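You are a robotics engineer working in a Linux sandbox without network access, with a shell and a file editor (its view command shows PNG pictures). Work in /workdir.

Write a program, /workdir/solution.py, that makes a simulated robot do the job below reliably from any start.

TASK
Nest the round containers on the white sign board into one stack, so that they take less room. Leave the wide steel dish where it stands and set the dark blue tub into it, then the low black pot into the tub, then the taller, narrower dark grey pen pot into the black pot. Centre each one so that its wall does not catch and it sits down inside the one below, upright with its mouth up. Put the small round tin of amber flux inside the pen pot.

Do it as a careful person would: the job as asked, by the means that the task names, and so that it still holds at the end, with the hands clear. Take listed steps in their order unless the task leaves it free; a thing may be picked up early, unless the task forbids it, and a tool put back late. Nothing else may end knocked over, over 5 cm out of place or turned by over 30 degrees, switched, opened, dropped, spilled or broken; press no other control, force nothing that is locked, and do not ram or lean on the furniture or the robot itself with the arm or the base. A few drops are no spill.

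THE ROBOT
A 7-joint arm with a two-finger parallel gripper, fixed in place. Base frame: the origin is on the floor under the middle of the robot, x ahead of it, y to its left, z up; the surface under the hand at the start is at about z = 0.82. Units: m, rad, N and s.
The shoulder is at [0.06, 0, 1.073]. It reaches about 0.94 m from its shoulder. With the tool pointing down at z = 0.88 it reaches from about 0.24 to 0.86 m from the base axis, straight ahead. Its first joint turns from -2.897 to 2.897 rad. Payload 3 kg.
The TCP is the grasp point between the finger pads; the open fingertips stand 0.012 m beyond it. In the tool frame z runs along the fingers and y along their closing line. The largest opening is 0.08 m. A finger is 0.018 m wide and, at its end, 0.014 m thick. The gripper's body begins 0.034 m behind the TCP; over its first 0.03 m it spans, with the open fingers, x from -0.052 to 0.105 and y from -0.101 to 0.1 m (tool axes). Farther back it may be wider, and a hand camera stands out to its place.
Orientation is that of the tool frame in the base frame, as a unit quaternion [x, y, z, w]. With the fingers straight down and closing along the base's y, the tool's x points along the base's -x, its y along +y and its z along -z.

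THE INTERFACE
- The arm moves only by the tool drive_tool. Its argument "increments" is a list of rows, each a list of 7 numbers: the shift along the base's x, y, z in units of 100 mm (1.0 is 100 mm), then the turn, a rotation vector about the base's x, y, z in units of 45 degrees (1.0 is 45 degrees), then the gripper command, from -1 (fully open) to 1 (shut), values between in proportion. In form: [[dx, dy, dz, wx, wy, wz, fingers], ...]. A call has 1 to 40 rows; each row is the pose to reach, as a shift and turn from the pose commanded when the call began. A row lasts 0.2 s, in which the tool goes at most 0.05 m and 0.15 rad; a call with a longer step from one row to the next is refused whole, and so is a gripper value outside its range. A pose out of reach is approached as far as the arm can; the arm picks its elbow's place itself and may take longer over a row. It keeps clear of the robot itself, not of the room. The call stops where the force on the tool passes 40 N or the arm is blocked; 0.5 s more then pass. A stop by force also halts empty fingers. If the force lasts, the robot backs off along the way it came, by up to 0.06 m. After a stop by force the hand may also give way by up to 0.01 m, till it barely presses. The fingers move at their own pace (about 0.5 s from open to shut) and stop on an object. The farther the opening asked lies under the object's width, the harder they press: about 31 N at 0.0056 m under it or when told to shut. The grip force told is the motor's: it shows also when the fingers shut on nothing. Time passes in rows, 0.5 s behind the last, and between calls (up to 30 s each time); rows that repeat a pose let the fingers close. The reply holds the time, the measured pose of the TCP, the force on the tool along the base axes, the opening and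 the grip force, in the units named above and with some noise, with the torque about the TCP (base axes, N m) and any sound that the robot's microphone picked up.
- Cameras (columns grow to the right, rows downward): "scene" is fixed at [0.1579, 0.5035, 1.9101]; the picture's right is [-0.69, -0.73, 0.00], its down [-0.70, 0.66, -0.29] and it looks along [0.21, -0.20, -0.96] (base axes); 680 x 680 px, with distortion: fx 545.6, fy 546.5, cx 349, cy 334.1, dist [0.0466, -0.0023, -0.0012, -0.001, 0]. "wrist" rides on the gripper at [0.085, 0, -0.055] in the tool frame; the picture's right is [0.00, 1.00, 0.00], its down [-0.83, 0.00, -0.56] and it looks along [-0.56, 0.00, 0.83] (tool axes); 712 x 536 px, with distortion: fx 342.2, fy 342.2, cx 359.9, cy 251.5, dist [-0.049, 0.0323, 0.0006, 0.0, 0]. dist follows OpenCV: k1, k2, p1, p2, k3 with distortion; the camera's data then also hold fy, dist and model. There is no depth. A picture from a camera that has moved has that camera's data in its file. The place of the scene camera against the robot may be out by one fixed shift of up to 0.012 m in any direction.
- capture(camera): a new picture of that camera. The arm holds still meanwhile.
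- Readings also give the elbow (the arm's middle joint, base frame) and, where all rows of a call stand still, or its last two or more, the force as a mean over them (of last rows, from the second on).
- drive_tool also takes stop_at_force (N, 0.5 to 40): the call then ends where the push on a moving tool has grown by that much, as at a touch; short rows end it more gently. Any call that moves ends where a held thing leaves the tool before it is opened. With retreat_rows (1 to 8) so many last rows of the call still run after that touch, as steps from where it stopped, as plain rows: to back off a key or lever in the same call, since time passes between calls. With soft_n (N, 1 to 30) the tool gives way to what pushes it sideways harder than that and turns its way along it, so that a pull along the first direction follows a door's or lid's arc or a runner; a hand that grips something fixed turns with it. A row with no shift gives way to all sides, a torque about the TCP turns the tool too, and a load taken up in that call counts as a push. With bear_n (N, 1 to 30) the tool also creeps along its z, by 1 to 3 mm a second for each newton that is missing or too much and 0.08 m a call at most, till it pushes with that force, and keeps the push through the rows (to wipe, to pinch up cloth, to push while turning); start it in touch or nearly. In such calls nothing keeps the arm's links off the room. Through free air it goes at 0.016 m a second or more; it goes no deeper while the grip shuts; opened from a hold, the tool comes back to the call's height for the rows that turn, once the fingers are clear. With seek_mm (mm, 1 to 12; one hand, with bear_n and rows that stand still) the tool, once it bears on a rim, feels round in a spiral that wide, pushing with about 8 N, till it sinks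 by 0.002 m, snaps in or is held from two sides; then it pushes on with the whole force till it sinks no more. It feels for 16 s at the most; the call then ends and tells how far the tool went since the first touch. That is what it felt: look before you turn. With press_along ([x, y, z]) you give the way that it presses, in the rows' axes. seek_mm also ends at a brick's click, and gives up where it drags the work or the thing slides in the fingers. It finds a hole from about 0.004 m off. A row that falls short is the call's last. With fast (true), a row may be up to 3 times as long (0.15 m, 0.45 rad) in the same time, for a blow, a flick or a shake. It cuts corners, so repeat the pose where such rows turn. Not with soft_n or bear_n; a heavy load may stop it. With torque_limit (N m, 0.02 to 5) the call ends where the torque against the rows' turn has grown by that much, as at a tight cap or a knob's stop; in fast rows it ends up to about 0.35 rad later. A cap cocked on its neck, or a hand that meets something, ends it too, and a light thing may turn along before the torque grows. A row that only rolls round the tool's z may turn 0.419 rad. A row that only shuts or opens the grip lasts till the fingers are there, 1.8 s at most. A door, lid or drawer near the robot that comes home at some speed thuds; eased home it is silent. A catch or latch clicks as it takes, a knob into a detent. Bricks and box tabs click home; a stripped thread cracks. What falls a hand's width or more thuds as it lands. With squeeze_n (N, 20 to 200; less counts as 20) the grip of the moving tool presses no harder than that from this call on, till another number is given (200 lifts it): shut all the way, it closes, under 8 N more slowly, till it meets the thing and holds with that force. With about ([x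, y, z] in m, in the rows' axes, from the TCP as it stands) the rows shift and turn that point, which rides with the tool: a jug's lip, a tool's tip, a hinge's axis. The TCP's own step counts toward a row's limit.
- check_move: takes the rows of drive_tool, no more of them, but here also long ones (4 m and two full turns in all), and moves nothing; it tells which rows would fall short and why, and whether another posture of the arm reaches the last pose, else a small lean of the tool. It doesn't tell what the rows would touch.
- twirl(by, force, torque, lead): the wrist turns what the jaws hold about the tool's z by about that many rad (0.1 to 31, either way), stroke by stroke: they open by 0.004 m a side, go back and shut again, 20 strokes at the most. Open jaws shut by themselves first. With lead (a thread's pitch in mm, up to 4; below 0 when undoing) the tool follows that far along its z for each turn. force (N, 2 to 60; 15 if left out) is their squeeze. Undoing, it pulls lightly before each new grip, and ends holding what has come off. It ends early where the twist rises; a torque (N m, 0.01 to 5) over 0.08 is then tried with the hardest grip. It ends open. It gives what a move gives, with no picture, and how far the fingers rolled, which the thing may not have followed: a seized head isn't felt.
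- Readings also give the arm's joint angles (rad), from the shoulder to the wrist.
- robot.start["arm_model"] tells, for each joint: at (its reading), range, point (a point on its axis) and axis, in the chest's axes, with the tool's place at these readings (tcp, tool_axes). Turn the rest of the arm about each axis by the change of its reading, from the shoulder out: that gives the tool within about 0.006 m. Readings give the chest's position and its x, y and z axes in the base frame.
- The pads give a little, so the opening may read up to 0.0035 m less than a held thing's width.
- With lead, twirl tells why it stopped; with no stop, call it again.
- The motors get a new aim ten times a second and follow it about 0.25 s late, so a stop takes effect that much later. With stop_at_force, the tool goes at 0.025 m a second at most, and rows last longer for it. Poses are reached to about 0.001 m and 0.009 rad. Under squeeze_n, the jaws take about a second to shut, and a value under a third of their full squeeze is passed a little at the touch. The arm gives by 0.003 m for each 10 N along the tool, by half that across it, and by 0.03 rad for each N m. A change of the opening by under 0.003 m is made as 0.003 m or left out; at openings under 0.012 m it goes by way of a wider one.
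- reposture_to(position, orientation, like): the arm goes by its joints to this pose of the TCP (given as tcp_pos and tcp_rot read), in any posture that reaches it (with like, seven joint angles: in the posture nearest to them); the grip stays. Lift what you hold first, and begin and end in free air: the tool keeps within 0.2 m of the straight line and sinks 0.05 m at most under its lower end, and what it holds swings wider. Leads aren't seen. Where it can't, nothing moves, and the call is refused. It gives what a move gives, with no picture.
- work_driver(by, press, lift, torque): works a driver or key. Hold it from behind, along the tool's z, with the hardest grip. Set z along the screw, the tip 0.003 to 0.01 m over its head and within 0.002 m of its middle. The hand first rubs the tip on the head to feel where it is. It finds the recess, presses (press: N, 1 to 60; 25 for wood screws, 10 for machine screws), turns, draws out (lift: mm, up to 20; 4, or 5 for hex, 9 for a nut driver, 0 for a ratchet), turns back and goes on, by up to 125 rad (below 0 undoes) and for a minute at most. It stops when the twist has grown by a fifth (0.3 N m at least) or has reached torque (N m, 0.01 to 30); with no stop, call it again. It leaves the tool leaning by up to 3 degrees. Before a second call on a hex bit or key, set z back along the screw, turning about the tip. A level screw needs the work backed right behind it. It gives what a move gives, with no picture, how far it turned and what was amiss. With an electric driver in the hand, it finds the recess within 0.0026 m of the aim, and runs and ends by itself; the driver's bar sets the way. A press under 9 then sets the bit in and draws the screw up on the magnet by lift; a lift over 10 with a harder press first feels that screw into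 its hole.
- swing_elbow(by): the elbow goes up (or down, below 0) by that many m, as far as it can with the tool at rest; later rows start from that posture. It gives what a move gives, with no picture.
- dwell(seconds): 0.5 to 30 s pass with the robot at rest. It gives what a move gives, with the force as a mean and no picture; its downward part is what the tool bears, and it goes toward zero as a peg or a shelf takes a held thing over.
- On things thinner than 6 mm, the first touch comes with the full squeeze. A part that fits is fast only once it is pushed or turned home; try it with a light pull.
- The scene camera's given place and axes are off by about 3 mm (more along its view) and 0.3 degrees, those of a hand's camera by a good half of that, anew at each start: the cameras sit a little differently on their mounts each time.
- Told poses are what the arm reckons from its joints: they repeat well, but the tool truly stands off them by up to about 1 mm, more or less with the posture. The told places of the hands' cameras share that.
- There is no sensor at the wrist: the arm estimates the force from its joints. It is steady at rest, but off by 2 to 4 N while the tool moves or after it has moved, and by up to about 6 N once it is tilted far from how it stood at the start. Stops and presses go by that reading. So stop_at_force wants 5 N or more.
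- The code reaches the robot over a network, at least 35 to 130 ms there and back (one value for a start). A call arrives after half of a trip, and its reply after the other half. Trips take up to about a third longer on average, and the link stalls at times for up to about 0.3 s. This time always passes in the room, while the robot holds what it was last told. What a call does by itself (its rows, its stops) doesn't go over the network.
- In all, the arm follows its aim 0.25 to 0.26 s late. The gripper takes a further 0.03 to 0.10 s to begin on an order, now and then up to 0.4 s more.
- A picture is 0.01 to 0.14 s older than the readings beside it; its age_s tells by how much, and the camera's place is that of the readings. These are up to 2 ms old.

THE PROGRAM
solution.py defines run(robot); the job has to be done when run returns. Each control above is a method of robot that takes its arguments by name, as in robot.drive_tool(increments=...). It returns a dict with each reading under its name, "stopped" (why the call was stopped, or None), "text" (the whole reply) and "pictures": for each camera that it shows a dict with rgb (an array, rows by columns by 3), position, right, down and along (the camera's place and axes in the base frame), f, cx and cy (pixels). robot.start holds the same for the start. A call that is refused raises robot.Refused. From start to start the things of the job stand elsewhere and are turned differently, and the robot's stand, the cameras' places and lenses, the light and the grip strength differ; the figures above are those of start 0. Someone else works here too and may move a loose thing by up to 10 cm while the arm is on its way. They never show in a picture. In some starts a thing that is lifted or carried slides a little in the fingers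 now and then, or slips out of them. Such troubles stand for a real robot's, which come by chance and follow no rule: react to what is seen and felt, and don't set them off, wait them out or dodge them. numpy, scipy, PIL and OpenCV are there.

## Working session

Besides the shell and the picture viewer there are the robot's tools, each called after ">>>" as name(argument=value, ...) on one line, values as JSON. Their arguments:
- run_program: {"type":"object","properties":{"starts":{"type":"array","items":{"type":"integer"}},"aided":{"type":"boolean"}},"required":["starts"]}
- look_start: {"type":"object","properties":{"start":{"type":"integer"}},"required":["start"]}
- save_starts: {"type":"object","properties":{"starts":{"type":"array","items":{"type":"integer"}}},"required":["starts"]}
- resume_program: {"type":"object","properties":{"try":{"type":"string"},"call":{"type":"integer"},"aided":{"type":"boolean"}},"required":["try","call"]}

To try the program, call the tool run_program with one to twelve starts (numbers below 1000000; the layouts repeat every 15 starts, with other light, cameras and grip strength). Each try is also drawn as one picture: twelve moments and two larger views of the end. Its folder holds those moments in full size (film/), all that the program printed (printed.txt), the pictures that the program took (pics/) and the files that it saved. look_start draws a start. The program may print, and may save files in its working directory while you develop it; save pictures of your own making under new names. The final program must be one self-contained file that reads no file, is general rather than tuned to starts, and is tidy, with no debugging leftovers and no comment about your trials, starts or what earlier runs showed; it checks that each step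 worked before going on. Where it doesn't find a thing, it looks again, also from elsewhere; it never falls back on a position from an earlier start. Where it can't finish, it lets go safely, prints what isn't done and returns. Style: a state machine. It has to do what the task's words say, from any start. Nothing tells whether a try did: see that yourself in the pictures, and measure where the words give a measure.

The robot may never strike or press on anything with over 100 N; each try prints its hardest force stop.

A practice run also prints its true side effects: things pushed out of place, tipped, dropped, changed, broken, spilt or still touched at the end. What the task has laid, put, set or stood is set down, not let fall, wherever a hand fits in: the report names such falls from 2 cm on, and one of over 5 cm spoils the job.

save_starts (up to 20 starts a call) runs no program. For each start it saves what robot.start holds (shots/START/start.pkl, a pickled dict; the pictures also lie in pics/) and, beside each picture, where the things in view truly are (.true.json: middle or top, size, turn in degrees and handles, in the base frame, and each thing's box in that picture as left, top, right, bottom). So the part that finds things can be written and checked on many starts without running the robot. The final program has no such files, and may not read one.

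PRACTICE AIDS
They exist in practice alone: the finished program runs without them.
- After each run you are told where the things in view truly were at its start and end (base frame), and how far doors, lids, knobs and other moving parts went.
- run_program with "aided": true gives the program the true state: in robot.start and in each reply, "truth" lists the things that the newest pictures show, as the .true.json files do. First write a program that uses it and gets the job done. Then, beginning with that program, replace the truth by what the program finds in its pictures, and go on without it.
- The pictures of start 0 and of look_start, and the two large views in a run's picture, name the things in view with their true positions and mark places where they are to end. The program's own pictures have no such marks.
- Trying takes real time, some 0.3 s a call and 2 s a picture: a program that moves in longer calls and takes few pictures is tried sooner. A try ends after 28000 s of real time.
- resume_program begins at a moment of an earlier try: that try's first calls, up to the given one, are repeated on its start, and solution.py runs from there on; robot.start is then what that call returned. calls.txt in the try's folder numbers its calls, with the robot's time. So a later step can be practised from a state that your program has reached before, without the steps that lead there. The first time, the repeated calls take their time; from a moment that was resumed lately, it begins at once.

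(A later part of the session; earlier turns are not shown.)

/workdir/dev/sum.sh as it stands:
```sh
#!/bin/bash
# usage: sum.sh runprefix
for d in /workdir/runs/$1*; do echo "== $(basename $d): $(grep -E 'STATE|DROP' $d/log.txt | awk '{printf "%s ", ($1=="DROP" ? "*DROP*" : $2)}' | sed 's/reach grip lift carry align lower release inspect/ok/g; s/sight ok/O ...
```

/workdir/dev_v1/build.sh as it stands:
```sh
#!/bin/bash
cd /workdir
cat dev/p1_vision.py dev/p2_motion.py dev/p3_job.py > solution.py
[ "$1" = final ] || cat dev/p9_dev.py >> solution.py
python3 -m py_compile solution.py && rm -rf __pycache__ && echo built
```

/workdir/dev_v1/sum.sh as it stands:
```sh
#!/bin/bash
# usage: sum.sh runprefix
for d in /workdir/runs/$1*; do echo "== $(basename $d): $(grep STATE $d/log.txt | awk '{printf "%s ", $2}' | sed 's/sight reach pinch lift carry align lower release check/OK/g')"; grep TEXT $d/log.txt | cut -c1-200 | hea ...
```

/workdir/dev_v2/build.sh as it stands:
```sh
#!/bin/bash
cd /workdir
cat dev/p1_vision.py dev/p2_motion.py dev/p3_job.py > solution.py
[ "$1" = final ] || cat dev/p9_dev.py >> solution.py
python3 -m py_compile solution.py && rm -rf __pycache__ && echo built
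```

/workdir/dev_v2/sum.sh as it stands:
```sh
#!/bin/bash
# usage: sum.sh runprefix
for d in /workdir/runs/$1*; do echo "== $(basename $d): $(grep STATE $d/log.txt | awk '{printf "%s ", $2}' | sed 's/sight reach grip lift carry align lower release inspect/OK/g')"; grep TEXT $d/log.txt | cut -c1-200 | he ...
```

```bash
cd /workdir; cat dev/p3_job.py
```

```text
# ---------------------------------------------------------------- the job

class State(Enum):
    SURVEY = auto()
    INSPECT = auto()
    UNSTACK = auto()
    SIGHT = auto()
    SIGHT_FALLEN = auto()
    SEARCH = auto()
    REACH = auto()
    GRIP = auto()
    LIFT = auto()
    CARRY = auto()
    ALIGN = auto()
    LOWER = auto()
    RELEASE = auto()
    PUT_BACK = auto()
    RECOVER = auto()
    GIVE_UP = auto()
    PARK = auto()
    END = auto()


WIDE = 0.08                                   # the largest opening
ASTRIDE, LET_GO = 0.02, 0.015                 # openings beyond the held width
GAP = 0.02                                    # between a load and what it passes over
FOUND = 0.6                                   # the share of a thing's edges that a picture has to show
LOOKS = (0.0, 1.4, -1.4)                      # headings of the hand for close looks from different sides
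OUTLOOKS = (-0.6, 0.0, 0.6, 1.2, 1.7)         # bearings for wide looks over the board
MAX_TRIES, MAX_SEARCHES, MAX_STEPS = 8, 10, 200


def forms_of(kind):
    """The ways in which a kind may show; the tin may land bottom up."""
    return (TIN, UPTURNED_TIN) if kind == TIN else (kind,)


class Job:
    """The state machine. Each state is a method that returns the next state."""

    def __init__(self, robot):
        self.robot = robot
        self.arm = Arm(robot)
        self.first_scene = self.arm.scene_view(robot.start["pictures"]["scene"])
        self.seen = {}                                 # kind -> the thing where it was last seen
        self.homes = {}                                # kind -> a free place on the board for it
        self.grasps = {kind: [] for kind in KINDS}     # those tried, the present one last
        self.stack = [DISH]                            # what is nested so far, from the bottom up
        self.ruled_out = []                            # things that a closer look didn't bear out
        self.searches = 0
        self.load = None                               # the held thing, in tool axes
        self.heading = None                            # of the hand, for setting it down
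        self.catches = 0                               # how often it has caught on the way down
        self.released = False                          # it was last let go in the stack
        self.shifts = []                               # measurements of the hand camera's offset
        self.trouble = None

    def run(self):
        state, steps = State.SURVEY, 0
        while state is not State.END:
            steps += 1
            if steps == MAX_STEPS:
                state = self.fail("the job took too many steps")
            try:
                state = getattr(self, state.name.lower())()
            except self.robot.Refused as refusal:
                self.trouble = f"a move was refused ({refusal})"
                state = {State.GIVE_UP: State.PARK, State.PARK: State.END}.get(state, State.GIVE_UP)
        left = [kind.name for kind in KINDS if kind not in self.stack]
        if left or self.trouble:
            print(f"Not done: {self.trouble}. Still to be nested: {', '.join(left) or 'nothing'}.")
        else:
            print("Done: the tub, the black pot and the pen pot are nested in the dish, with the tin inside.")

    def fail(self, trouble):
        self.trouble = trouble
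        return State.GIVE_UP

    # ------------------------------------------------------------ what is where

    @property
    def kind(self):
        """The kind that is next to go on the stack."""
        return KINDS[len(self.stack)]

    @property
    def base(self):
        return self.seen[self.stack[-1]]

    def others(self, *kinds):
        return [thing for kind, thing in self.seen.items() if kind not in kinds]

    def standing(self):
        return self.others(self.load.kind) if self.load else self.others()

    def held(self, pose=None):
        pose = pose or self.arm.pose
        return self.load.moved(pose.rot, pose.position)

    def holding(self):
        return self.arm.opening > 0.0015 and abs(self.arm.opening - self.kind.held_width) < 0.005

    def on_board(self, view, kind, middle, reach):
        """Things of a kind in this view that stand at the board's level and not in another; the likeliest first."""
        taken = self.others(*KINDS[KINDS.index(kind):])
        return [thing for thing in detect(view, kind, BOARD_Z + kind.height, middle, reach)
                if all(gap_between(thing.top, other.top) > other.kind.radius for other in taken)]

    def is_ruled_out(self, thing):
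        return any(old.kind == thing.kind and gap_between(old.top, thing.top) < 0.04 for old in self.ruled_out)

    def spot(self, view, kinds):
        """Note where a wide view shows these kinds; returns those that it doesn't show."""
        missing = []
        for kind in kinds:
            things = [thing for thing in self.on_board(view, kind, *WORKSPACE)
                      if stands_on_board(view, thing) and not self.is_ruled_out(thing)]
            if not things:
                missing.append(kind)
            elif kind not in self.seen or gap_between(things[0].top, self.seen[kind].top) > 0.025:
                self.seen[kind] = things[0]
        return missing

    def outlooks(self):
        """Wide views by both cameras, with the arm at one place after another; the scene camera's come second."""
        here = bearing_of(self.arm.pose.position)
        for bearing in sorted(OUTLOOKS, key=lambda b: abs(b - here)):
            self.travel(Pose.from_polar(bearing, 0.45, 1.2, 0.0, 0.0, 0.0))
            yield self.arm.hand_view(), self.arm.scene_view()

    def look_round(self, kinds):
        """Look for these kinds all over the board; returns those still missing."""
        for hand_view, scene_view in self.outlooks() if kinds else ():
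            kinds = self.spot(hand_view, self.spot(scene_view, kinds))
            if not kinds:
                break
        return kinds

    def look_at(self, point, heading, distance=0.1):
        """Bring the open, empty hand over a point and take a picture, which also serves to place the camera."""
        self.arm.set_opening(WIDE)
        pose = look_pose(point, distance + max(BOARD_Z + 0.04 - point[2], 0), heading)
        while clearance(pose.carry(BODY), self.others()) < 0.07 and pose.position[2] < 1.2:
            pose = pose.backed(0.01)
        self.travel(pose)
        picture = self.robot.capture(camera="wrist")["pictures"]["wrist"]
        self.place_camera(picture)
        return self.arm.hand_view(picture)

    def place_camera(self, picture):
        pose = self.arm.pose
        shift, clarity = camera_shift(View(picture), pose.position, pose.rot, self.arm.opening)
        if clarity > 0.55:
            self.shifts.append(shift)
            self.arm.camera_shift = np.median(self.shifts, axis=0)

    def sight_closely(self, kind):
        """Measure a thing that stands on the board from nearby; False if it isn't about where it was seen."""
        for heading in LOOKS:
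            expected = self.seen[kind]
            view = self.look_at(expected.top, heading)
            for guess in self.on_board(view, kind, expected.top, 0.14)[:3]:
                thing, support = fit_rim(view, guess, guess.top, (0.002, 0.002, 0.0015, 0.015))
                if support > FOUND:
                    self.seen[kind] = thing
                    if gap_between(thing.top, expected.top) < 0.03:
                        return True
                    break
        return False

    def sight_askew(self, kind, point):
        """A thing near a point at any tilt, as two pictures from different sides agree on it; or None."""
        views = [self.look_at(point, heading, 0.16) for heading in (-0.7, 0.9)]
        top = self.base.top[2] if gap_between(point, self.base.top) < 0.2 else BOARD_Z
        best, most = None, FOUND
        for first, second in (views, views[::-1]):
            for form in forms_of(kind):
                for guess in detect_askew(first, form, point, np.arange(BOARD_Z, min(top, 0.9) + 0.01, 0.012)):
                    thing, support = fit_rim(first, guess, guess.top, (0.003, 0.003, 0.005, 0.06))
                    if support > most:
                        thing = fit_rim(second, thing, thing.top, (0.002, 0.002, 0.002, 0.02))[0]
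                        support = min(fit_rim(view, thing, thing.top, (0.0005, 0.0005, 0.0005, 0.005))[1]
                                      for view in views)
                    if support > most and has_its_colour(second, thing):
                        best, most = thing, support
        return best

    def in_stack(self, view, expected, reach):
        """An upright thing of the expected kind at the expected height and within reach of that place, or None."""
        for form in forms_of(expected.kind):
            for guess in [replace(expected, kind=form)] + detect(view, form, expected.top[2], expected.top, reach)[:2]:
                thing, support = fit_rim(view, guess, guess.foot, (0.002, 0.002, 0.0015, 0.02))
                if (support > FOUND and abs(thing.top[2] - expected.top[2]) < 0.005 and thing.tilt < 0.12
                        and gap_between(thing.top, expected.top) < reach and has_its_colour(view, thing)):
                    return thing
        return None

    def measure_load(self, view):
        """Fit the held thing in the picture and mask it there; False if it doesn't show in the fingers."""
        pose = self.arm.pose
        fits = [fit_rim(view, self.held(), pose.position, spread)
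                for spread in ((0.001, 0.001, 0.002, 0.04), (0.003, 0.003, 0.005, 0.12))]
        thing, support = fits[1] if fits[1][1] > fits[0][1] + 0.03 else fits[0]
        if support < FOUND + 0.1:
            for sag, swing in lattice((-0.36, -0.18, 0.0, 0.18, 0.36), (-0.6, -0.3, 0.0, 0.3, 0.6)):
                guess = self.held(Pose(pose.position, pose.rot @ turn([sag, swing, 0.0])))
                other, share = fit_rim(view, guess, pose.position, (0.002, 0.002, 0.004, 0.08))
                if share > max(support + 0.05, FOUND + 0.1):
                    thing, support = other, share
        if support < FOUND - 0.15:
            return False
        self.load = thing.moved(pose.rot.T, -pose.rot.T @ pose.position)
        view.hide(thing.outline())
        return True

    # ------------------------------------------------------------ moving about

    def hand_points(self):
        """Points on the fingers and on what they hold, in tool axes."""
        return np.vstack([fingers(self.arm.opening)] + ([self.load.outline()] if self.load else []))

    def travel(self, goal):
        """Swing over to the goal, nowhere higher than is needed to pass over all things."""
        way, points = arc(self.arm.pose, goal), np.vstack([BODY, self.hand_points()])
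        margin = GAP + (self.load.kind.sag if self.load else GAP)
        places = np.array([pose.position for pose in way])
        needed = places[:, 2] + [rise_over(pose.carry(points), self.standing(), margin) for pose in way]
        apart = np.linalg.norm((places[:, None] - places)[..., :2], axis=2)
        way = [pose.at_height(z) for pose, z in zip(way, np.max(needed - 1.5 * apart, axis=1))]
        return ((self.arm.is_at(way[0]) or self.arm.slide(way[0], 0.02)) and self.arm.trace(way[1:])
                and (way[-1].position[2] - goal.position[2] < 0.001 or self.arm.slide(goal, 0.02)))

    def best_grasp(self, thing):
        """The grasp that is easiest for the arm and leaves the hand most room, or None."""
        kind, others = thing.kind, self.others(thing.kind)
        skin = finger_skin(kind.held_width + ASTRIDE)

        def cost(grasp):
            pose = grasp.pose(thing)
            price = awkwardness(pose, others)
            if price == np.inf or np.min((thing.outline() - pose.position) @ pose.rot[:, 2]) < BODY[0, 2] + 0.003:
                return np.inf
            room = clearance(pose.carry(skin), others, hollow=True)
            tried = sum(old.side == grasp.side and np.cos(old.heading - grasp.heading) > 0.9
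                        for old in self.grasps[kind])
            return (price + strain(pose.backed(0.035)) / 2 + tried / 2 + 12 * (1 - grasp.depth / kind.pinch_depth)
                    + (grasp.lean / 0.12) ** 2 + (grasp.pitch / 0.25) ** 2
                    + (max((0.001 if kind == TIN else 0.006) - room, 0) / 0.001) ** 2)

        sides, leans = ([0], [0]) if kind == TIN else ([-1, 1], np.arange(0, 0.4, 0.07))
        pitches = np.linspace(-0.96, 0.96, 25) if kind == TIN or thing.tilt > 0.5 else [0]
        options = lattice(np.radians(np.arange(0, 360, 10)), sides, kind.pinch_depth * np.array([1, 0.78, 0.55]),
                          pitches, leans if len(pitches) == 1 else [0])
        grasp = min((Grasp(*values) for values in options), key=cost)
        return grasp if cost(grasp) < np.inf else None

    def setting_pose(self, heading, target):
        """The pose that holds the load upright with the middle of its mouth at the target."""
        rot = turn(heading * UP) @ DOWN
        rot = turn_onto(rot @ self.load.axis, UP) @ rot
        return Pose(target - rot @ self.load.top, rot)

    def nesting_pose(self, heading):
        """The pose that has the load on its seat in the stack, or as deep in its mouth as the fingers go."""
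        base, kind = self.base, self.load.kind
        pose = self.setting_pose(heading, base.top + UP * kind.seat)
        if kind == TIN:
            return pose.shifted(UP * (base.top[2] + 0.002 - pose.carry(fingers(kind.held_width))[:, 2].min()))
        middle = self.held(pose).middle
        rock = turn(unit(np.cross(UP, middle - pose.position)) * kind.rock)
        return Pose(middle + rock @ (pose.position - middle) + UP * kind.foot_radius * kind.rock, rock @ pose.rot)

    def hover_pose(self, heading, gap=GAP):
        pose = self.nesting_pose(heading)
        return pose.shifted(UP * (self.base.top[2] + gap - pose.carry(self.hand_points())[:, 2].min()))

    # ------------------------------------------------------------ the states that look

    def survey(self):
        """Find all things, roughly, and the dish closely."""
        self.place_camera(self.robot.start["pictures"]["wrist"])
        self.look_round(self.spot(self.first_scene, KINDS))
        for _ in range(3):
            if DISH not in self.seen:
                break
            if self.sight_closely(DISH):
                return State.SIGHT
            self.ruled_out.append(self.seen.pop(DISH))
            self.look_round([DISH])
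        return self.fail("the steel dish wasn't found")

    def inspect(self):
        """Look into the stack: is the next thing seated there, and does the stack stand where it stood?"""
        kind, intact = self.kind, False
        for heading in LOOKS:
            base = self.base
            view = self.look_at(base.top + UP * max(kind.seat, 0), heading)
            thing = self.in_stack(view, Thing(kind, base.top + base.axis * kind.seat, base.axis), 0.022)
            if thing:
                self.seen[kind], self.released = thing, False
                if kind != TIN and gap_between(thing.top, base.top) > 0.008 and len(self.grasps[kind]) < MAX_TRIES:
                    return State.REACH
                self.stack.append(kind)
                return State.PARK if kind == TIN else State.SIGHT
            thing = self.in_stack(view, base, 0.13)
            if thing:
                shift = (thing.top - base.top) * [1, 1, 0]
                self.seen.update({k: self.seen[k].moved(np.eye(3), shift) for k in self.stack})
                self.seen[base.kind], intact = thing, True
                if np.linalg.norm(shift) < 0.02 and not self.released:
                    break
        self.released = False
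        return State.SIGHT if intact else State.UNSTACK

    def unstack(self):
        """The top of the stack is covered or upset: take off what lies on it, or else nest it anew."""
        thing = self.sight_askew(self.kind, self.base.top)
        if thing and thing.tilt > 0.1 and gap_between(thing.top, self.base.top) < self.base.kind.radius + 0.04:
            self.seen[self.kind] = thing
            return State.REACH
        if self.base.kind == DISH:
            return State.SURVEY
        self.stack.pop()
        return State.INSPECT

    def sight(self):
        """Measure the next thing where it stands on the board."""
        self.spot(self.arm.scene_view(), KINDS[len(self.stack):])
        if self.kind not in self.seen:
            return State.SEARCH
        if not self.sight_closely(self.kind):
            return State.SIGHT_FALLEN
        self.homes[self.kind] = self.seen[self.kind].top
        return State.REACH

    def sight_fallen(self):
        """Look for the next thing at any tilt, round the place where it should be."""
        thing = self.sight_askew(self.kind, self.seen[self.kind].middle)
        if not thing:
            self.ruled_out.append(self.seen.pop(self.kind))
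            return State.SEARCH
        self.seen[self.kind] = thing
        self.homes.setdefault(self.kind, np.array([*thing.top[:2], BOARD_Z + self.kind.height]))
        return State.REACH

    def search(self):
        """Look for the next thing all over the board, and failing that for anything that has newly come to lie there."""
        self.searches += 1
        if self.searches > MAX_SEARCHES:
            return self.fail(f"the {self.kind.name} wasn't found")
        strays = []
        for hand_view, scene_view in self.outlooks():
            if not self.spot(hand_view, self.spot(scene_view, [self.kind])):
                return State.SIGHT
            for thing in self.others():
                scene_view.hide(thing.outline())
            strays += [Thing(self.kind, place, UP) for place in detect_changes(self.first_scene, scene_view)[:2]]
        strays = [thing for thing in strays if not self.is_ruled_out(thing)]
        if not strays:
            self.ruled_out = []
            self.searches += MAX_SEARCHES // 3
            return State.SEARCH
        self.seen[self.kind] = max(strays, key=lambda a: sum(gap_between(a.top, b.top) < 0.03 for b in strays))
        return State.SIGHT_FALLEN

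    # ------------------------------------------------------------ the states that handle

    def reach(self):
        """Go just over the thing, and make sure that it is still there."""
        kind, thing = self.kind, self.seen[self.kind]
        if len(self.grasps[kind]) == MAX_TRIES:
            return self.fail(f"the {kind.name} couldn't be nested in {MAX_TRIES} tries")
        grasp = self.best_grasp(thing)
        if not grasp:
            return self.fail(f"the {kind.name} is out of reach")
        self.grasps[kind].append(grasp)
        self.ruled_out = []
        self.arm.set_opening(kind.held_width + ASTRIDE)
        above = grasp.pose(thing).backed(grasp.depth + 0.012)
        if not (self.travel(above.backed(0.03)) and self.arm.slide(above, 0.015) and self.arm.is_at(above)):
            return State.RECOVER
        found, support = fit_rim(self.arm.hand_view(), thing, thing.top, (0.001, 0.001, 0.0007, 0.01))
        if support < FOUND - 0.2 or gap_between(found.top, thing.top) > 0.005:
            return State.RECOVER
        self.seen[kind] = found
        return State.GRIP

    def grip(self):
        thing, grasp = self.seen[self.kind], self.grasps[self.kind][-1]
        pose = grasp.pose(thing)
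        self.arm.slide(pose.backed(grasp.depth + 0.004), 0.01)
        if not self.arm.slide(pose, 0.004, stop_at_force=7):
            self.arm.slide(self.arm.pose.backed(0.002))
            if np.linalg.norm(self.arm.pose.position - pose.position) > 0.4 * grasp.depth:
                return State.RECOVER
        self.arm.grip(0.0)
        if not self.holding():
            return State.RECOVER
        square = replace(grasp, lean=0.0).pose(thing)
        self.load, self.catches = thing.moved(square.rot.T, -square.rot.T @ square.position), 0
        return State.LIFT

    def lift(self):
        self.arm.slide(self.arm.pose.shifted(UP * 0.025), 0.008)
        if not self.holding():
            return State.RECOVER
        measured = self.measure_load(self.arm.hand_view())
        return State.CARRY if measured and self.held().tilt < 1.0 else State.PUT_BACK

    def carry(self):
        others, bearing = self.others(self.kind, *self.stack), bearing_of(self.base.top)

        def cost(heading):
            return (awkwardness(self.nesting_pose(heading), others) + strain(self.hover_pose(heading))
                    + 0.1 * (heading - bearing - self.arm.pose.polar()[3]) ** 2)

        self.heading = min(bearing + HEADINGS, key=cost)
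        if cost(self.heading) == np.inf:
            return State.PUT_BACK
        arrived = self.travel(self.hover_pose(self.heading, GAP + self.kind.sag))
        if not self.holding():
            return State.RECOVER
        return State.ALIGN if arrived else State.PUT_BACK

    def align(self):
        """Measure the load and the rim under it in one picture, and centre the one over the other."""
        for _ in range(6):
            view = self.arm.hand_view()
            if not self.holding():
                return State.RECOVER
            if not self.measure_load(view):
                return State.PUT_BACK
            base, support = fit_rim(view, self.base, self.base.top, (0.001, 0.001, 0.0005, 0.005))
            if support < FOUND - 0.1:
                return State.PUT_BACK
            self.seen[base.kind] = base
            here, goal = self.arm.pose, self.hover_pose(self.heading)
            off = np.linalg.norm(self.held(goal).outline() - self.held(here).outline(), axis=1).max()
            self.arm.slide(goal, 0.01)
            if off < 0.004:
                return State.LOWER
        return State.PUT_BACK

    def lower(self):
        seat = self.nesting_pose(self.heading)
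        if self.kind == TIN:
            self.arm.slide(seat, 0.004, stop_at_force=5)
        elif self.arm.slide(seat.shifted(UP * 0.008), 0.005, stop_at_force=6):
            self.arm.slide(seat.shifted(UP * (-0.0015 if self.kind.rock else -0.008)), 0.0015, stop_at_force=6)
        if not self.holding():
            return State.RECOVER
        if self.arm.pose.position[2] - seat.position[2] < 0.007:
            return State.RELEASE
        self.arm.slide(self.hover_pose(self.heading), 0.01)
        self.catches += 1
        return State.ALIGN if self.catches < 3 else State.PUT_BACK

    def release(self):
        self.let_go(LET_GO)
        self.released = True
        return State.INSPECT

    def put_back(self):
        """Stand the load where it came from, so that it can be taken anew."""
        home = self.homes[self.kind]
        headings = bearing_of(home) + HEADINGS
        pose = min((self.setting_pose(heading, home) for heading in headings),
                   key=lambda p: awkwardness(p, self.standing()) + 0.1 * (p.polar()[3] - self.arm.pose.polar()[3]) ** 2)
        if self.travel(pose.shifted(UP * 0.025)) and self.holding():
            self.arm.slide(pose.shifted(UP * -0.004), 0.002, stop_at_force=5)
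        return State.RECOVER

    def recover(self):
        self.let_go(ASTRIDE)
        return State.INSPECT

    def let_go(self, play):
        """Open the fingers and draw them back; a load is then to be looked for below."""
        if self.load:
            thing, self.load = self.held(), None
            floor = self.base.top[2] if gap_between(thing.top, self.base.top) < self.base.kind.radius else BOARD_Z
            self.seen[self.kind] = Thing(self.kind, np.array([*thing.middle[:2], min(thing.top[2], floor + thing.kind.height)]), UP)
        self.arm.grip(self.kind.held_width + play)
        self.arm.slide(self.arm.pose.backed(0.04), 0.01)

    def give_up(self):
        if self.load and self.holding():
            self.put_back()
            self.let_go(ASTRIDE)
        return State.PARK

    def park(self):
        self.arm.set_opening(WIDE)
        bearing, span = self.arm.pose.polar()[:2]
        self.travel(Pose.from_polar(bearing, np.clip(span, 0.4, 0.6), 1.15, 0.0, 0.0, 0.0))
        return State.END


def run(robot):
    Job(robot).run()
```

```bash
cd /workdir; cat dev/p8_drop.py dev/p9_dev.py dev/sub.py; ls runs | tail -8; dev/build.sh
```

```text
# ======================= practice-only: drop each thing once in mid-carry =======================
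_follow=Arm.follow
_D={'done':set(),'rng':None}
def _dropping(s,poses,**o):
    j=_G['job']
    if _D['rng'] is None: _D['rng']=np.random.default_rng(int(abs(j.first_scene.position[0])*1e5)+DROP_SEED)
    if _G['state']=='carry' and j.load and j.kind not in _D['done'] and j.kind.name in DROP_KINDS and len(poses)>=4 and gap_between(poses[-1].position,s.pose.position)>0.04:
        _D['done'].add(j.kind)
        n=max(1,int(round(len(poses)*_D['rng'].uniform(*DROP_SPAN))))
        _follow(s,poses[:n]); _log('  DROP',j.kind.name,'at',np.round(j.held().foot,3),'base',np.round(j.base.top,3))
        s.set_opening(j.kind.held_width+0.012); _follow(s,[s.pose]*4); s.set_opening(0); _follow(s,[s.pose]*4)
        return False
    return _follow(s,poses,**o)
Arm.follow=_dropping
_run=run
def run(robot):
    _D['done']=set(); _D['rng']=None; _run(robot)


# ======================= practice-only logging =======================
import pickle as _pk, sys as _sys, builtins as _bi
_LOG=[]
def _log(*a): _LOG.append(' '.join(str(x) for x in a))
_NM={DISH:'dish',TUB:'tub',POT:'scrap pot',PEN_POT:'pen pot',TIN:'tin of'}
_G={'truth':{}, 'fits':[], 'state':'', 'pic':None, 'npic':0, 'pics':{}, 't':0}
def _tr(kind):
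    for n,t in _G['truth'].items():
        if _NM[kind] in n: return t
class _Rob:
    def __init__(s,r): s.r=r; s.start=r.start; s.Refused=r.Refused
    def __getattr__(s,n): return getattr(s.r,n)
    def capture(s,camera):
        x=s.r.capture(camera=camera)
        _G['truth']={t['name']:t for t in x.get('truth',[])}
        L=[]
        for k in KINDS:
            t=_tr(k)
            if t:
                o=_G.setdefault('old',{}).get(k); n=(t['centre'],t['tilt'],t['foot_top_z'])
                if o!=n: L.append('%s %s tilt %s z %s'%(k.name,*n))
                _G['old'][k]=n
        if L: _log('  TRUE',' | '.join(L))
        return x
    def drive_tool(s,**k):
        x=s.r.drive_tool(**k); _G['t']=x['time']
        q=x['joint angles']
        _log('   mv n=%d %s p=%s w=%.4f F=%s q=%s %s'%(len(k['increments']),k.get('stop_at_force',''),x['tcp_pos'],x['width'],x['contact_force'],[round(a,2) for a in q],('STOP '+x['stopped'][:90]) if x['stopped'] else ''))
        extra=[l for l in x['text'].split('\n') if l.split(':')[0] not in ('time','tcp_pos','tcp_rot','contact_force','mean force','torque','width','grip_force','joint angles','elbow','chest position','chest axes',"joints allow a turn about the tool's z of") and not l.startswith('stopped')]
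        if extra: _log('   TEXT',extra)
        return x
_fit=fit_rim
_vinit=View.__init__
def _vi(s,picture,shift=0.0):
    _vinit(s,picture,shift); s.pic=picture; s.shift=shift
View.__init__=_vi
def fit_rim(view,guess,pivot,spread):
    th,sup=_fit(view,guess,pivot,spread)
    t=_tr(guess.kind); mid=(th.top+th.foot)/2
    e='' if t is None else 'err=%s ttilt=%s'%(np.round((mid-t['centre'])*1000,1),t['tilt'])
    _log('  FIT#%d %s %s sup=%.2f top=%s tilt=%.1f d=%s %s'%(len(_G['fits']),_G['state'],guess.kind.name,sup,np.round(th.top,4),np.degrees(th.tilt),np.round((th.top-guess.top)*1000,1),e))
    key=id(view.pic['rgb'])
    if key not in _G['pics']: _G['pics'][key]=view.pic
    _G['fits'].append(dict(pic=view.pic,shift=view.shift,free=np.packbits(view.free>0.5),state=_G['state'],kind=guess.kind.name,guess=(guess.top,guess.axis),pivot=pivot,spread=spread,res=(th.top,th.axis,sup),truth=t,reading={k:_G['job'].arm.reading[k] for k in('tcp_pos','tcp_rot','width')}))
    return th,sup
def _wrap(name):
    f=getattr(Job,name)
    def g(s):
        _G['state']=name; _log('STATE',name,KINDS[min(len(s.stack),4)].name,'t=%.0f'%_G['t'])
        r=f(s)
        if name=='reach' and s.grasps[s.kind]: _log('  grasp',np.round(list(vars(s.grasps[s.kind][-1]).values()),2),'shift',np.round(s.arm.camera_shift*1000,1))
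        return r
    setattr(Job,name,g)
for _s in State:
    if hasattr(Job,_s.name.lower()): _wrap(_s.name.lower())
def run(robot):
    _LOG.clear(); _G['fits'].clear(); _G['old']={}
    j=Job(_Rob(robot)); _G['job']=j
    try: j.run()
    finally:
        _pk.dump(_G['fits'],open('fits.pkl','wb')); open('log.txt','w').write('\n'.join(_LOG)+'\n')
def sub(path, old, new):
    s=open(path).read(); assert s.count(old)==1,(path,old,s.count(old)); open(path,'w').write(s.replace(old,new))
def between(path, a, b, new):
    s=open(path).read(); i=s.index(a); j=s.index(b,i); open(path,'w').write(s[:i]+new+s[j:])
V,M,J='/workdir/dev/p1_vision.py','/workdir/dev/p2_motion.py','/workdir/dev/p3_job.py'
024_start37
024_start38
025_start28
025_start29
025_start30
025_start31
025_start32
025_start33
built
```

>>> run_program(starts=[39,40,41,42,43,44], aided=true)

```text
start 39: the program ran to its end; ended at 165 s after 102 calls; force stops 0; side effects: none; picture: runs/026_start39/film.png
truly, at the start (base frame, m): blue plastic tub middle [0.479, 0.036, 0.844], turned 109.0 degrees; steel parts dish middle [0.26, 0.225, 0.842], turned 162.0 degrees; black scrap pot middle [0.59, 0.277, 0.847], turned 17.0 degrees; pen pot middle [0.142, 0.583, 0.869], turned 24.0 degrees; tin of rosin flux middle [0.305, 0.745, 0.828], turned 57.0 degrees
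truly, at the end (base frame, m): blue plastic tub middle [0.26, 0.227, 0.858], turned 76.0 degrees; steel parts dish middle [0.26, 0.225, 0.842], turned 162.0 degrees; black scrap pot middle [0.257, 0.226, 0.866], turned -43.0 degrees; pen pot middle [0.257, 0.227, 0.912], turned 73.0 degrees; tin of rosin flux middle [0.259, 0.228, 0.875], turned -155.0 degrees; black smartphone side button middle [0.532, 0.437, 0.825], slid to -0.0 (shut 0.0, open 0.001); black smartphone middle [0.506, 0.474, 0.825], turned -89.0 degrees
truly, parts that move: black smartphone side button slides from 0 (shut) to 1 (open) mm: -0 at the start, -0 to -0 on the way, -0 at the end
Done: the tub, the black pot and the pen pot are nested in the dish, with the tin inside.

start 40: the program ran to its end; ended at 224 s after 118 calls; force stops 0; side effects: none; picture: runs/026_start40/film.png
truly, at the start (base frame, m): blue plastic tub middle [0.488, -0.28, 0.843], turned -92.0 degrees; steel parts dish middle [0.407, -0.033, 0.841], turned -156.0 degrees; black scrap pot middle [0.65, -0.25, 0.847], turned -90.0 degrees; pen pot middle [0.338, 0.213, 0.869], turned -6.0 degrees; tin of rosin flux middle [0.819, 0.27, 0.828], turned 80.0 degrees
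truly, at the end (base frame, m): blue plastic tub middle [0.407, -0.035, 0.857], turned -17.0 degrees; steel parts dish middle [0.407, -0.033, 0.841], turned -156.0 degrees; black scrap pot middle [0.407, -0.038, 0.865], turned -151.0 degrees; pen pot middle [0.407, -0.038, 0.912], turned -31.0 degrees; tin of rosin flux middle [0.402, -0.037, 0.875], turned 107.0 degrees; black smartphone middle [0.643, -0.073, 0.825], turned -134.0 degrees; black smartphone side button middle [0.635, -0.117, 0.825], slid to -0.0 (shut 0.0, open 0.001); silver foil pouch middle [0.765, -0.038, 0.825]
truly, parts that move: black smartphone side button slides from 0 (shut) to 1 (open) mm: -0 at the start, -0 to -0 on the way, -0 at the end
Done: the tub, the black pot and the pen pot are nested in the dish, with the tin inside.

start 41: the program ran to its end; ended at 254 s after 132 calls; force stops 0; side effects: none; picture: runs/026_start41/film.png
truly, at the start (base frame, m): blue plastic tub middle [0.435, 0.04, 0.844], turned -127.0 degrees; steel parts dish middle [0.277, 0.213, 0.842], turned 179.0 degrees; black scrap pot middle [0.544, 0.233, 0.847], turned 1.0 degrees; pen pot middle [0.219, 0.673, 0.869], turned 123.0 degrees; tin of rosin flux middle [0.331, 0.806, 0.828], turned -69.0 degrees
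truly, at the end (base frame, m): blue plastic tub middle [0.28, 0.212, 0.859], turned -40.0 degrees; steel parts dish middle [0.277, 0.213, 0.842], turned 179.0 degrees; black scrap pot middle [0.277, 0.208, 0.866], turned 99.0 degrees; pen pot middle [0.277, 0.208, 0.912], turned 9.0 degrees; tin of rosin flux middle [0.279, 0.207, 0.875], turned 44.0 degrees; black smartphone middle [0.506, 0.474, 0.825], turned -89.0 degrees
truly, parts that move: black smartphone side button slides from 0 (shut) to 1 (open) mm: -0 at the start, -0 to -0 on the way, -0 at the end
Done: the tub, the black pot and the pen pot are nested in the dish, with the tin inside.

start 42: the program ran to its end; ended at 166 s after 102 calls; force stops 0; side effects: none; picture: runs/026_start42/film.png
truly, at the start (base frame, m): blue plastic tub middle [0.518, -0.308, 0.843], turned -173.0 degrees; steel parts dish middle [0.379, -0.073, 0.842], turned 77.0 degrees; black scrap pot middle [0.865, -0.199, 0.847], turned -99.0 degrees; pen pot middle [0.61, 0.3, 0.869], turned 26.0 degrees; tin of rosin flux middle [0.754, 0.207, 0.828], turned -137.0 degrees
truly, at the end (base frame, m): blue plastic tub middle [0.378, -0.072, 0.859], turned -82.0 degrees; steel parts dish middle [0.379, -0.073, 0.842], turned 77.0 degrees; black scrap pot middle [0.378, -0.07, 0.866], turned 149.0 degrees; pen pot middle [0.377, -0.07, 0.913], turned -88.0 degrees; tin of rosin flux middle [0.377, -0.07, 0.876], turned -120.0 degrees; black smartphone side button middle [0.685, -0.118, 0.825], slid to -0.0 (shut 0.0, open 0.001); black smartphone middle [0.693, -0.073, 0.825], turned -134.0 degrees
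truly, parts that move: black smartphone side button slides from 0 (shut) to 1 (open) mm: -0 at the start, -0 to -0 on the way, -0 at the end
Done: the tub, the black pot and the pen pot are nested in the dish, with the tin inside.

start 43: the program ran to its end; ended at 152 s after 89 calls; force stops 0; side effects: none; picture: runs/026_start43/film.png
truly, at the start (base frame, m): blue plastic tub middle [0.378, -0.126, 0.844], turned 117.0 degrees; steel parts dish middle [0.329, 0.191, 0.842], turned 121.0 degrees; black scrap pot middle [0.843, -0.012, 0.847], turned 116.0 degrees; pen pot middle [0.498, 0.505, 0.87], turned -85.0 degrees; tin of rosin flux middle [0.822, 0.403, 0.828], turned 8.0 degrees; curled blue liner scrap middle [0.355, -0.319, 0.834], its own corners [[0.388, -0.392, 0.837], [0.385, -0.289, 0.829], [0.389, -0.287, 0.827], [0.388, -0.387, 0.837]], 66% lying open; self-adhesive light strip middle [0.483, -0.29, 0.829], its own corners [[0.452, -0.295, 0.821], [0.831, -0.155, 0.823], [0.831, -0.155, 0.829], [0.45, -0.3, 0.821]], 98% lying open; blue backing liner middle [0.485, -0.29, 0.829], its own corners [[0.412, -0.279, 0.826], [0.83, -0.154, 0.823], [0.83, -0.154, 0.829], [0.411, -0.283, 0.822]], 99% lying open
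truly, at the end (base frame, m): blue plastic tub middle [0.328, 0.191, 0.858], turned -156.0 degrees; steel parts dish middle [0.329, 0.191, 0.842], turned 121.0 degrees; black scrap pot middle [0.326, 0.19, 0.866], turned -124.0 degrees; pen pot middle [0.326, 0.19, 0.913], turned -169.0 degrees; tin of rosin flux middle [0.898, 0.346, 0.828], turned 6.0 degrees; black smartphone middle [0.643, 0.127, 0.825], turned -134.0 degrees; black smartphone side button middle [0.635, 0.082, 0.825], slid to -0.0 (shut 0.0, open 0.001)
truly, parts that move: black smartphone side button slides from 0 (shut) to 1 (open) mm: -0 at the start, -0 to -0 on the way, -0 at the end
Done: the tub, the black pot and the pen pot are nested in the dish, with the tin inside.

start 44: the program ran to its end; ended at 158 s after 102 calls; force stops 0; side effects: none; picture: runs/026_start44/film.png
truly, at the start (base frame, m): blue plastic tub middle [0.5, 0.09, 0.845], turned -73.0 degrees; steel parts dish middle [0.375, 0.356, 0.841], turned -91.0 degrees; black scrap pot middle [0.675, 0.409, 0.847], turned -21.0 degrees; pen pot middle [0.27, 0.519, 0.87], turned -113.0 degrees; tin of rosin flux middle [0.277, 0.666, 0.828], turned 115.0 degrees
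truly, at the end (base frame, m): blue plastic tub middle [0.376, 0.354, 0.857], turned -19.0 degrees; steel parts dish middle [0.375, 0.356, 0.841], turned -91.0 degrees; black scrap pot middle [0.372, 0.36, 0.865], turned -12.0 degrees; pen pot middle [0.372, 0.36, 0.912], turned -134.0 degrees; tin of rosin flux middle [0.375, 0.363, 0.875], turned 93.0 degrees; black smartphone side button middle [0.567, 0.472, 0.825], slid to -0.0 (shut 0.0, open 0.001); black smartphone middle [0.542, 0.509, 0.825], turned -89.0 degrees
truly, parts that move: black smartphone side button slides from 0 (shut) to 1 (open) mm: -0 at the start, -0 to -0 on the way, -0 at the end
Done: the tub, the black pot and the pen pot are nested in the dish, with the tin inside.
```

```bash
cd /workdir; dev/sum.sh 026; awk '/STATE sight tin/{f=1} f' runs/026_start43/log.txt | grep -v "^   mv" | cut -c1-200 | head -40
```

```text
== 026_start39: survey OK OK OK OK park 
== 026_start40: survey OK OK OK sight reach rec OK park 
== 026_start41: survey OK OK OK sight .. rec sight reach rec OK park 
   TEXT ['out of reach, approached as far as the arm can: row 12 (row 12: the arm is stretched; short by 0.004 m and 0.122 rad)']
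   TEXT ['out of reach, approached as far as the arm can: row 11 (row 11: the arm is stretched; short by 0.002 m and 0.052 rad)']
  STOP stopped in row 2: the held thing left the tool; the commanded pose is now the measured one
== 026_start42: survey OK OK OK OK park 
== 026_start43: survey OK OK OK sight reach rec park 
   TEXT ['out of reach, approached as far as the arm can: row 10 (row 10: the arm is stretched; short by 0.002 m and 0.052 rad)']
== 026_start44: survey OK OK OK OK park 
STATE sight tin of flux t=123
  FIT#34 sight tin of flux sup=0.83 top=[0.8207 0.4024 0.8358] tilt=0.3 d=[-0.3  0.4 -0.2] err=[-1.3 -0.6 -0.2] ttilt=0
STATE reach tin of flux t=129
   TEXT ['out of reach, approached as far as the arm can: row 10 (row 10: the arm is stretched; short by 0.002 m and 0.052 rad)']
  TRUE tin of flux [0.883, 0.357, 0.828] tilt 0 z [0.82, 0.836]
  FIT#35 reach tin of flux sup=0.01 top=[0.8202 0.4027 0.8358] tilt=0.3 d=[-0.4  0.3 -0. ] err=[-62.8  45.7  -0.2] ttilt=0
  grasp [3.67 0.   0.01 0.4  0.  ] shift [-2.6  1.3  3.1]
STATE recover tin of flux t=140
STATE inspect tin of flux t=143
  TRUE tin of flux [0.898, 0.346, 0.828] tilt 0 z [0.82, 0.836]
  FIT#36 inspect tin of flux sup=0.32 top=[0.3322 0.1959 0.8864] tilt=0.7 d=[6.7 6.7 2.5] err=[-565.9 -150.2   50.4] ttilt=0
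  FIT#37 inspect tin of flux sup=0.61 top=[0.3316 0.1935 0.8857] tilt=0.9 d=[6.2 4.4 1.7] err=[-566.5 -152.5   49.7] ttilt=0
STATE park tin of flux t=150
```

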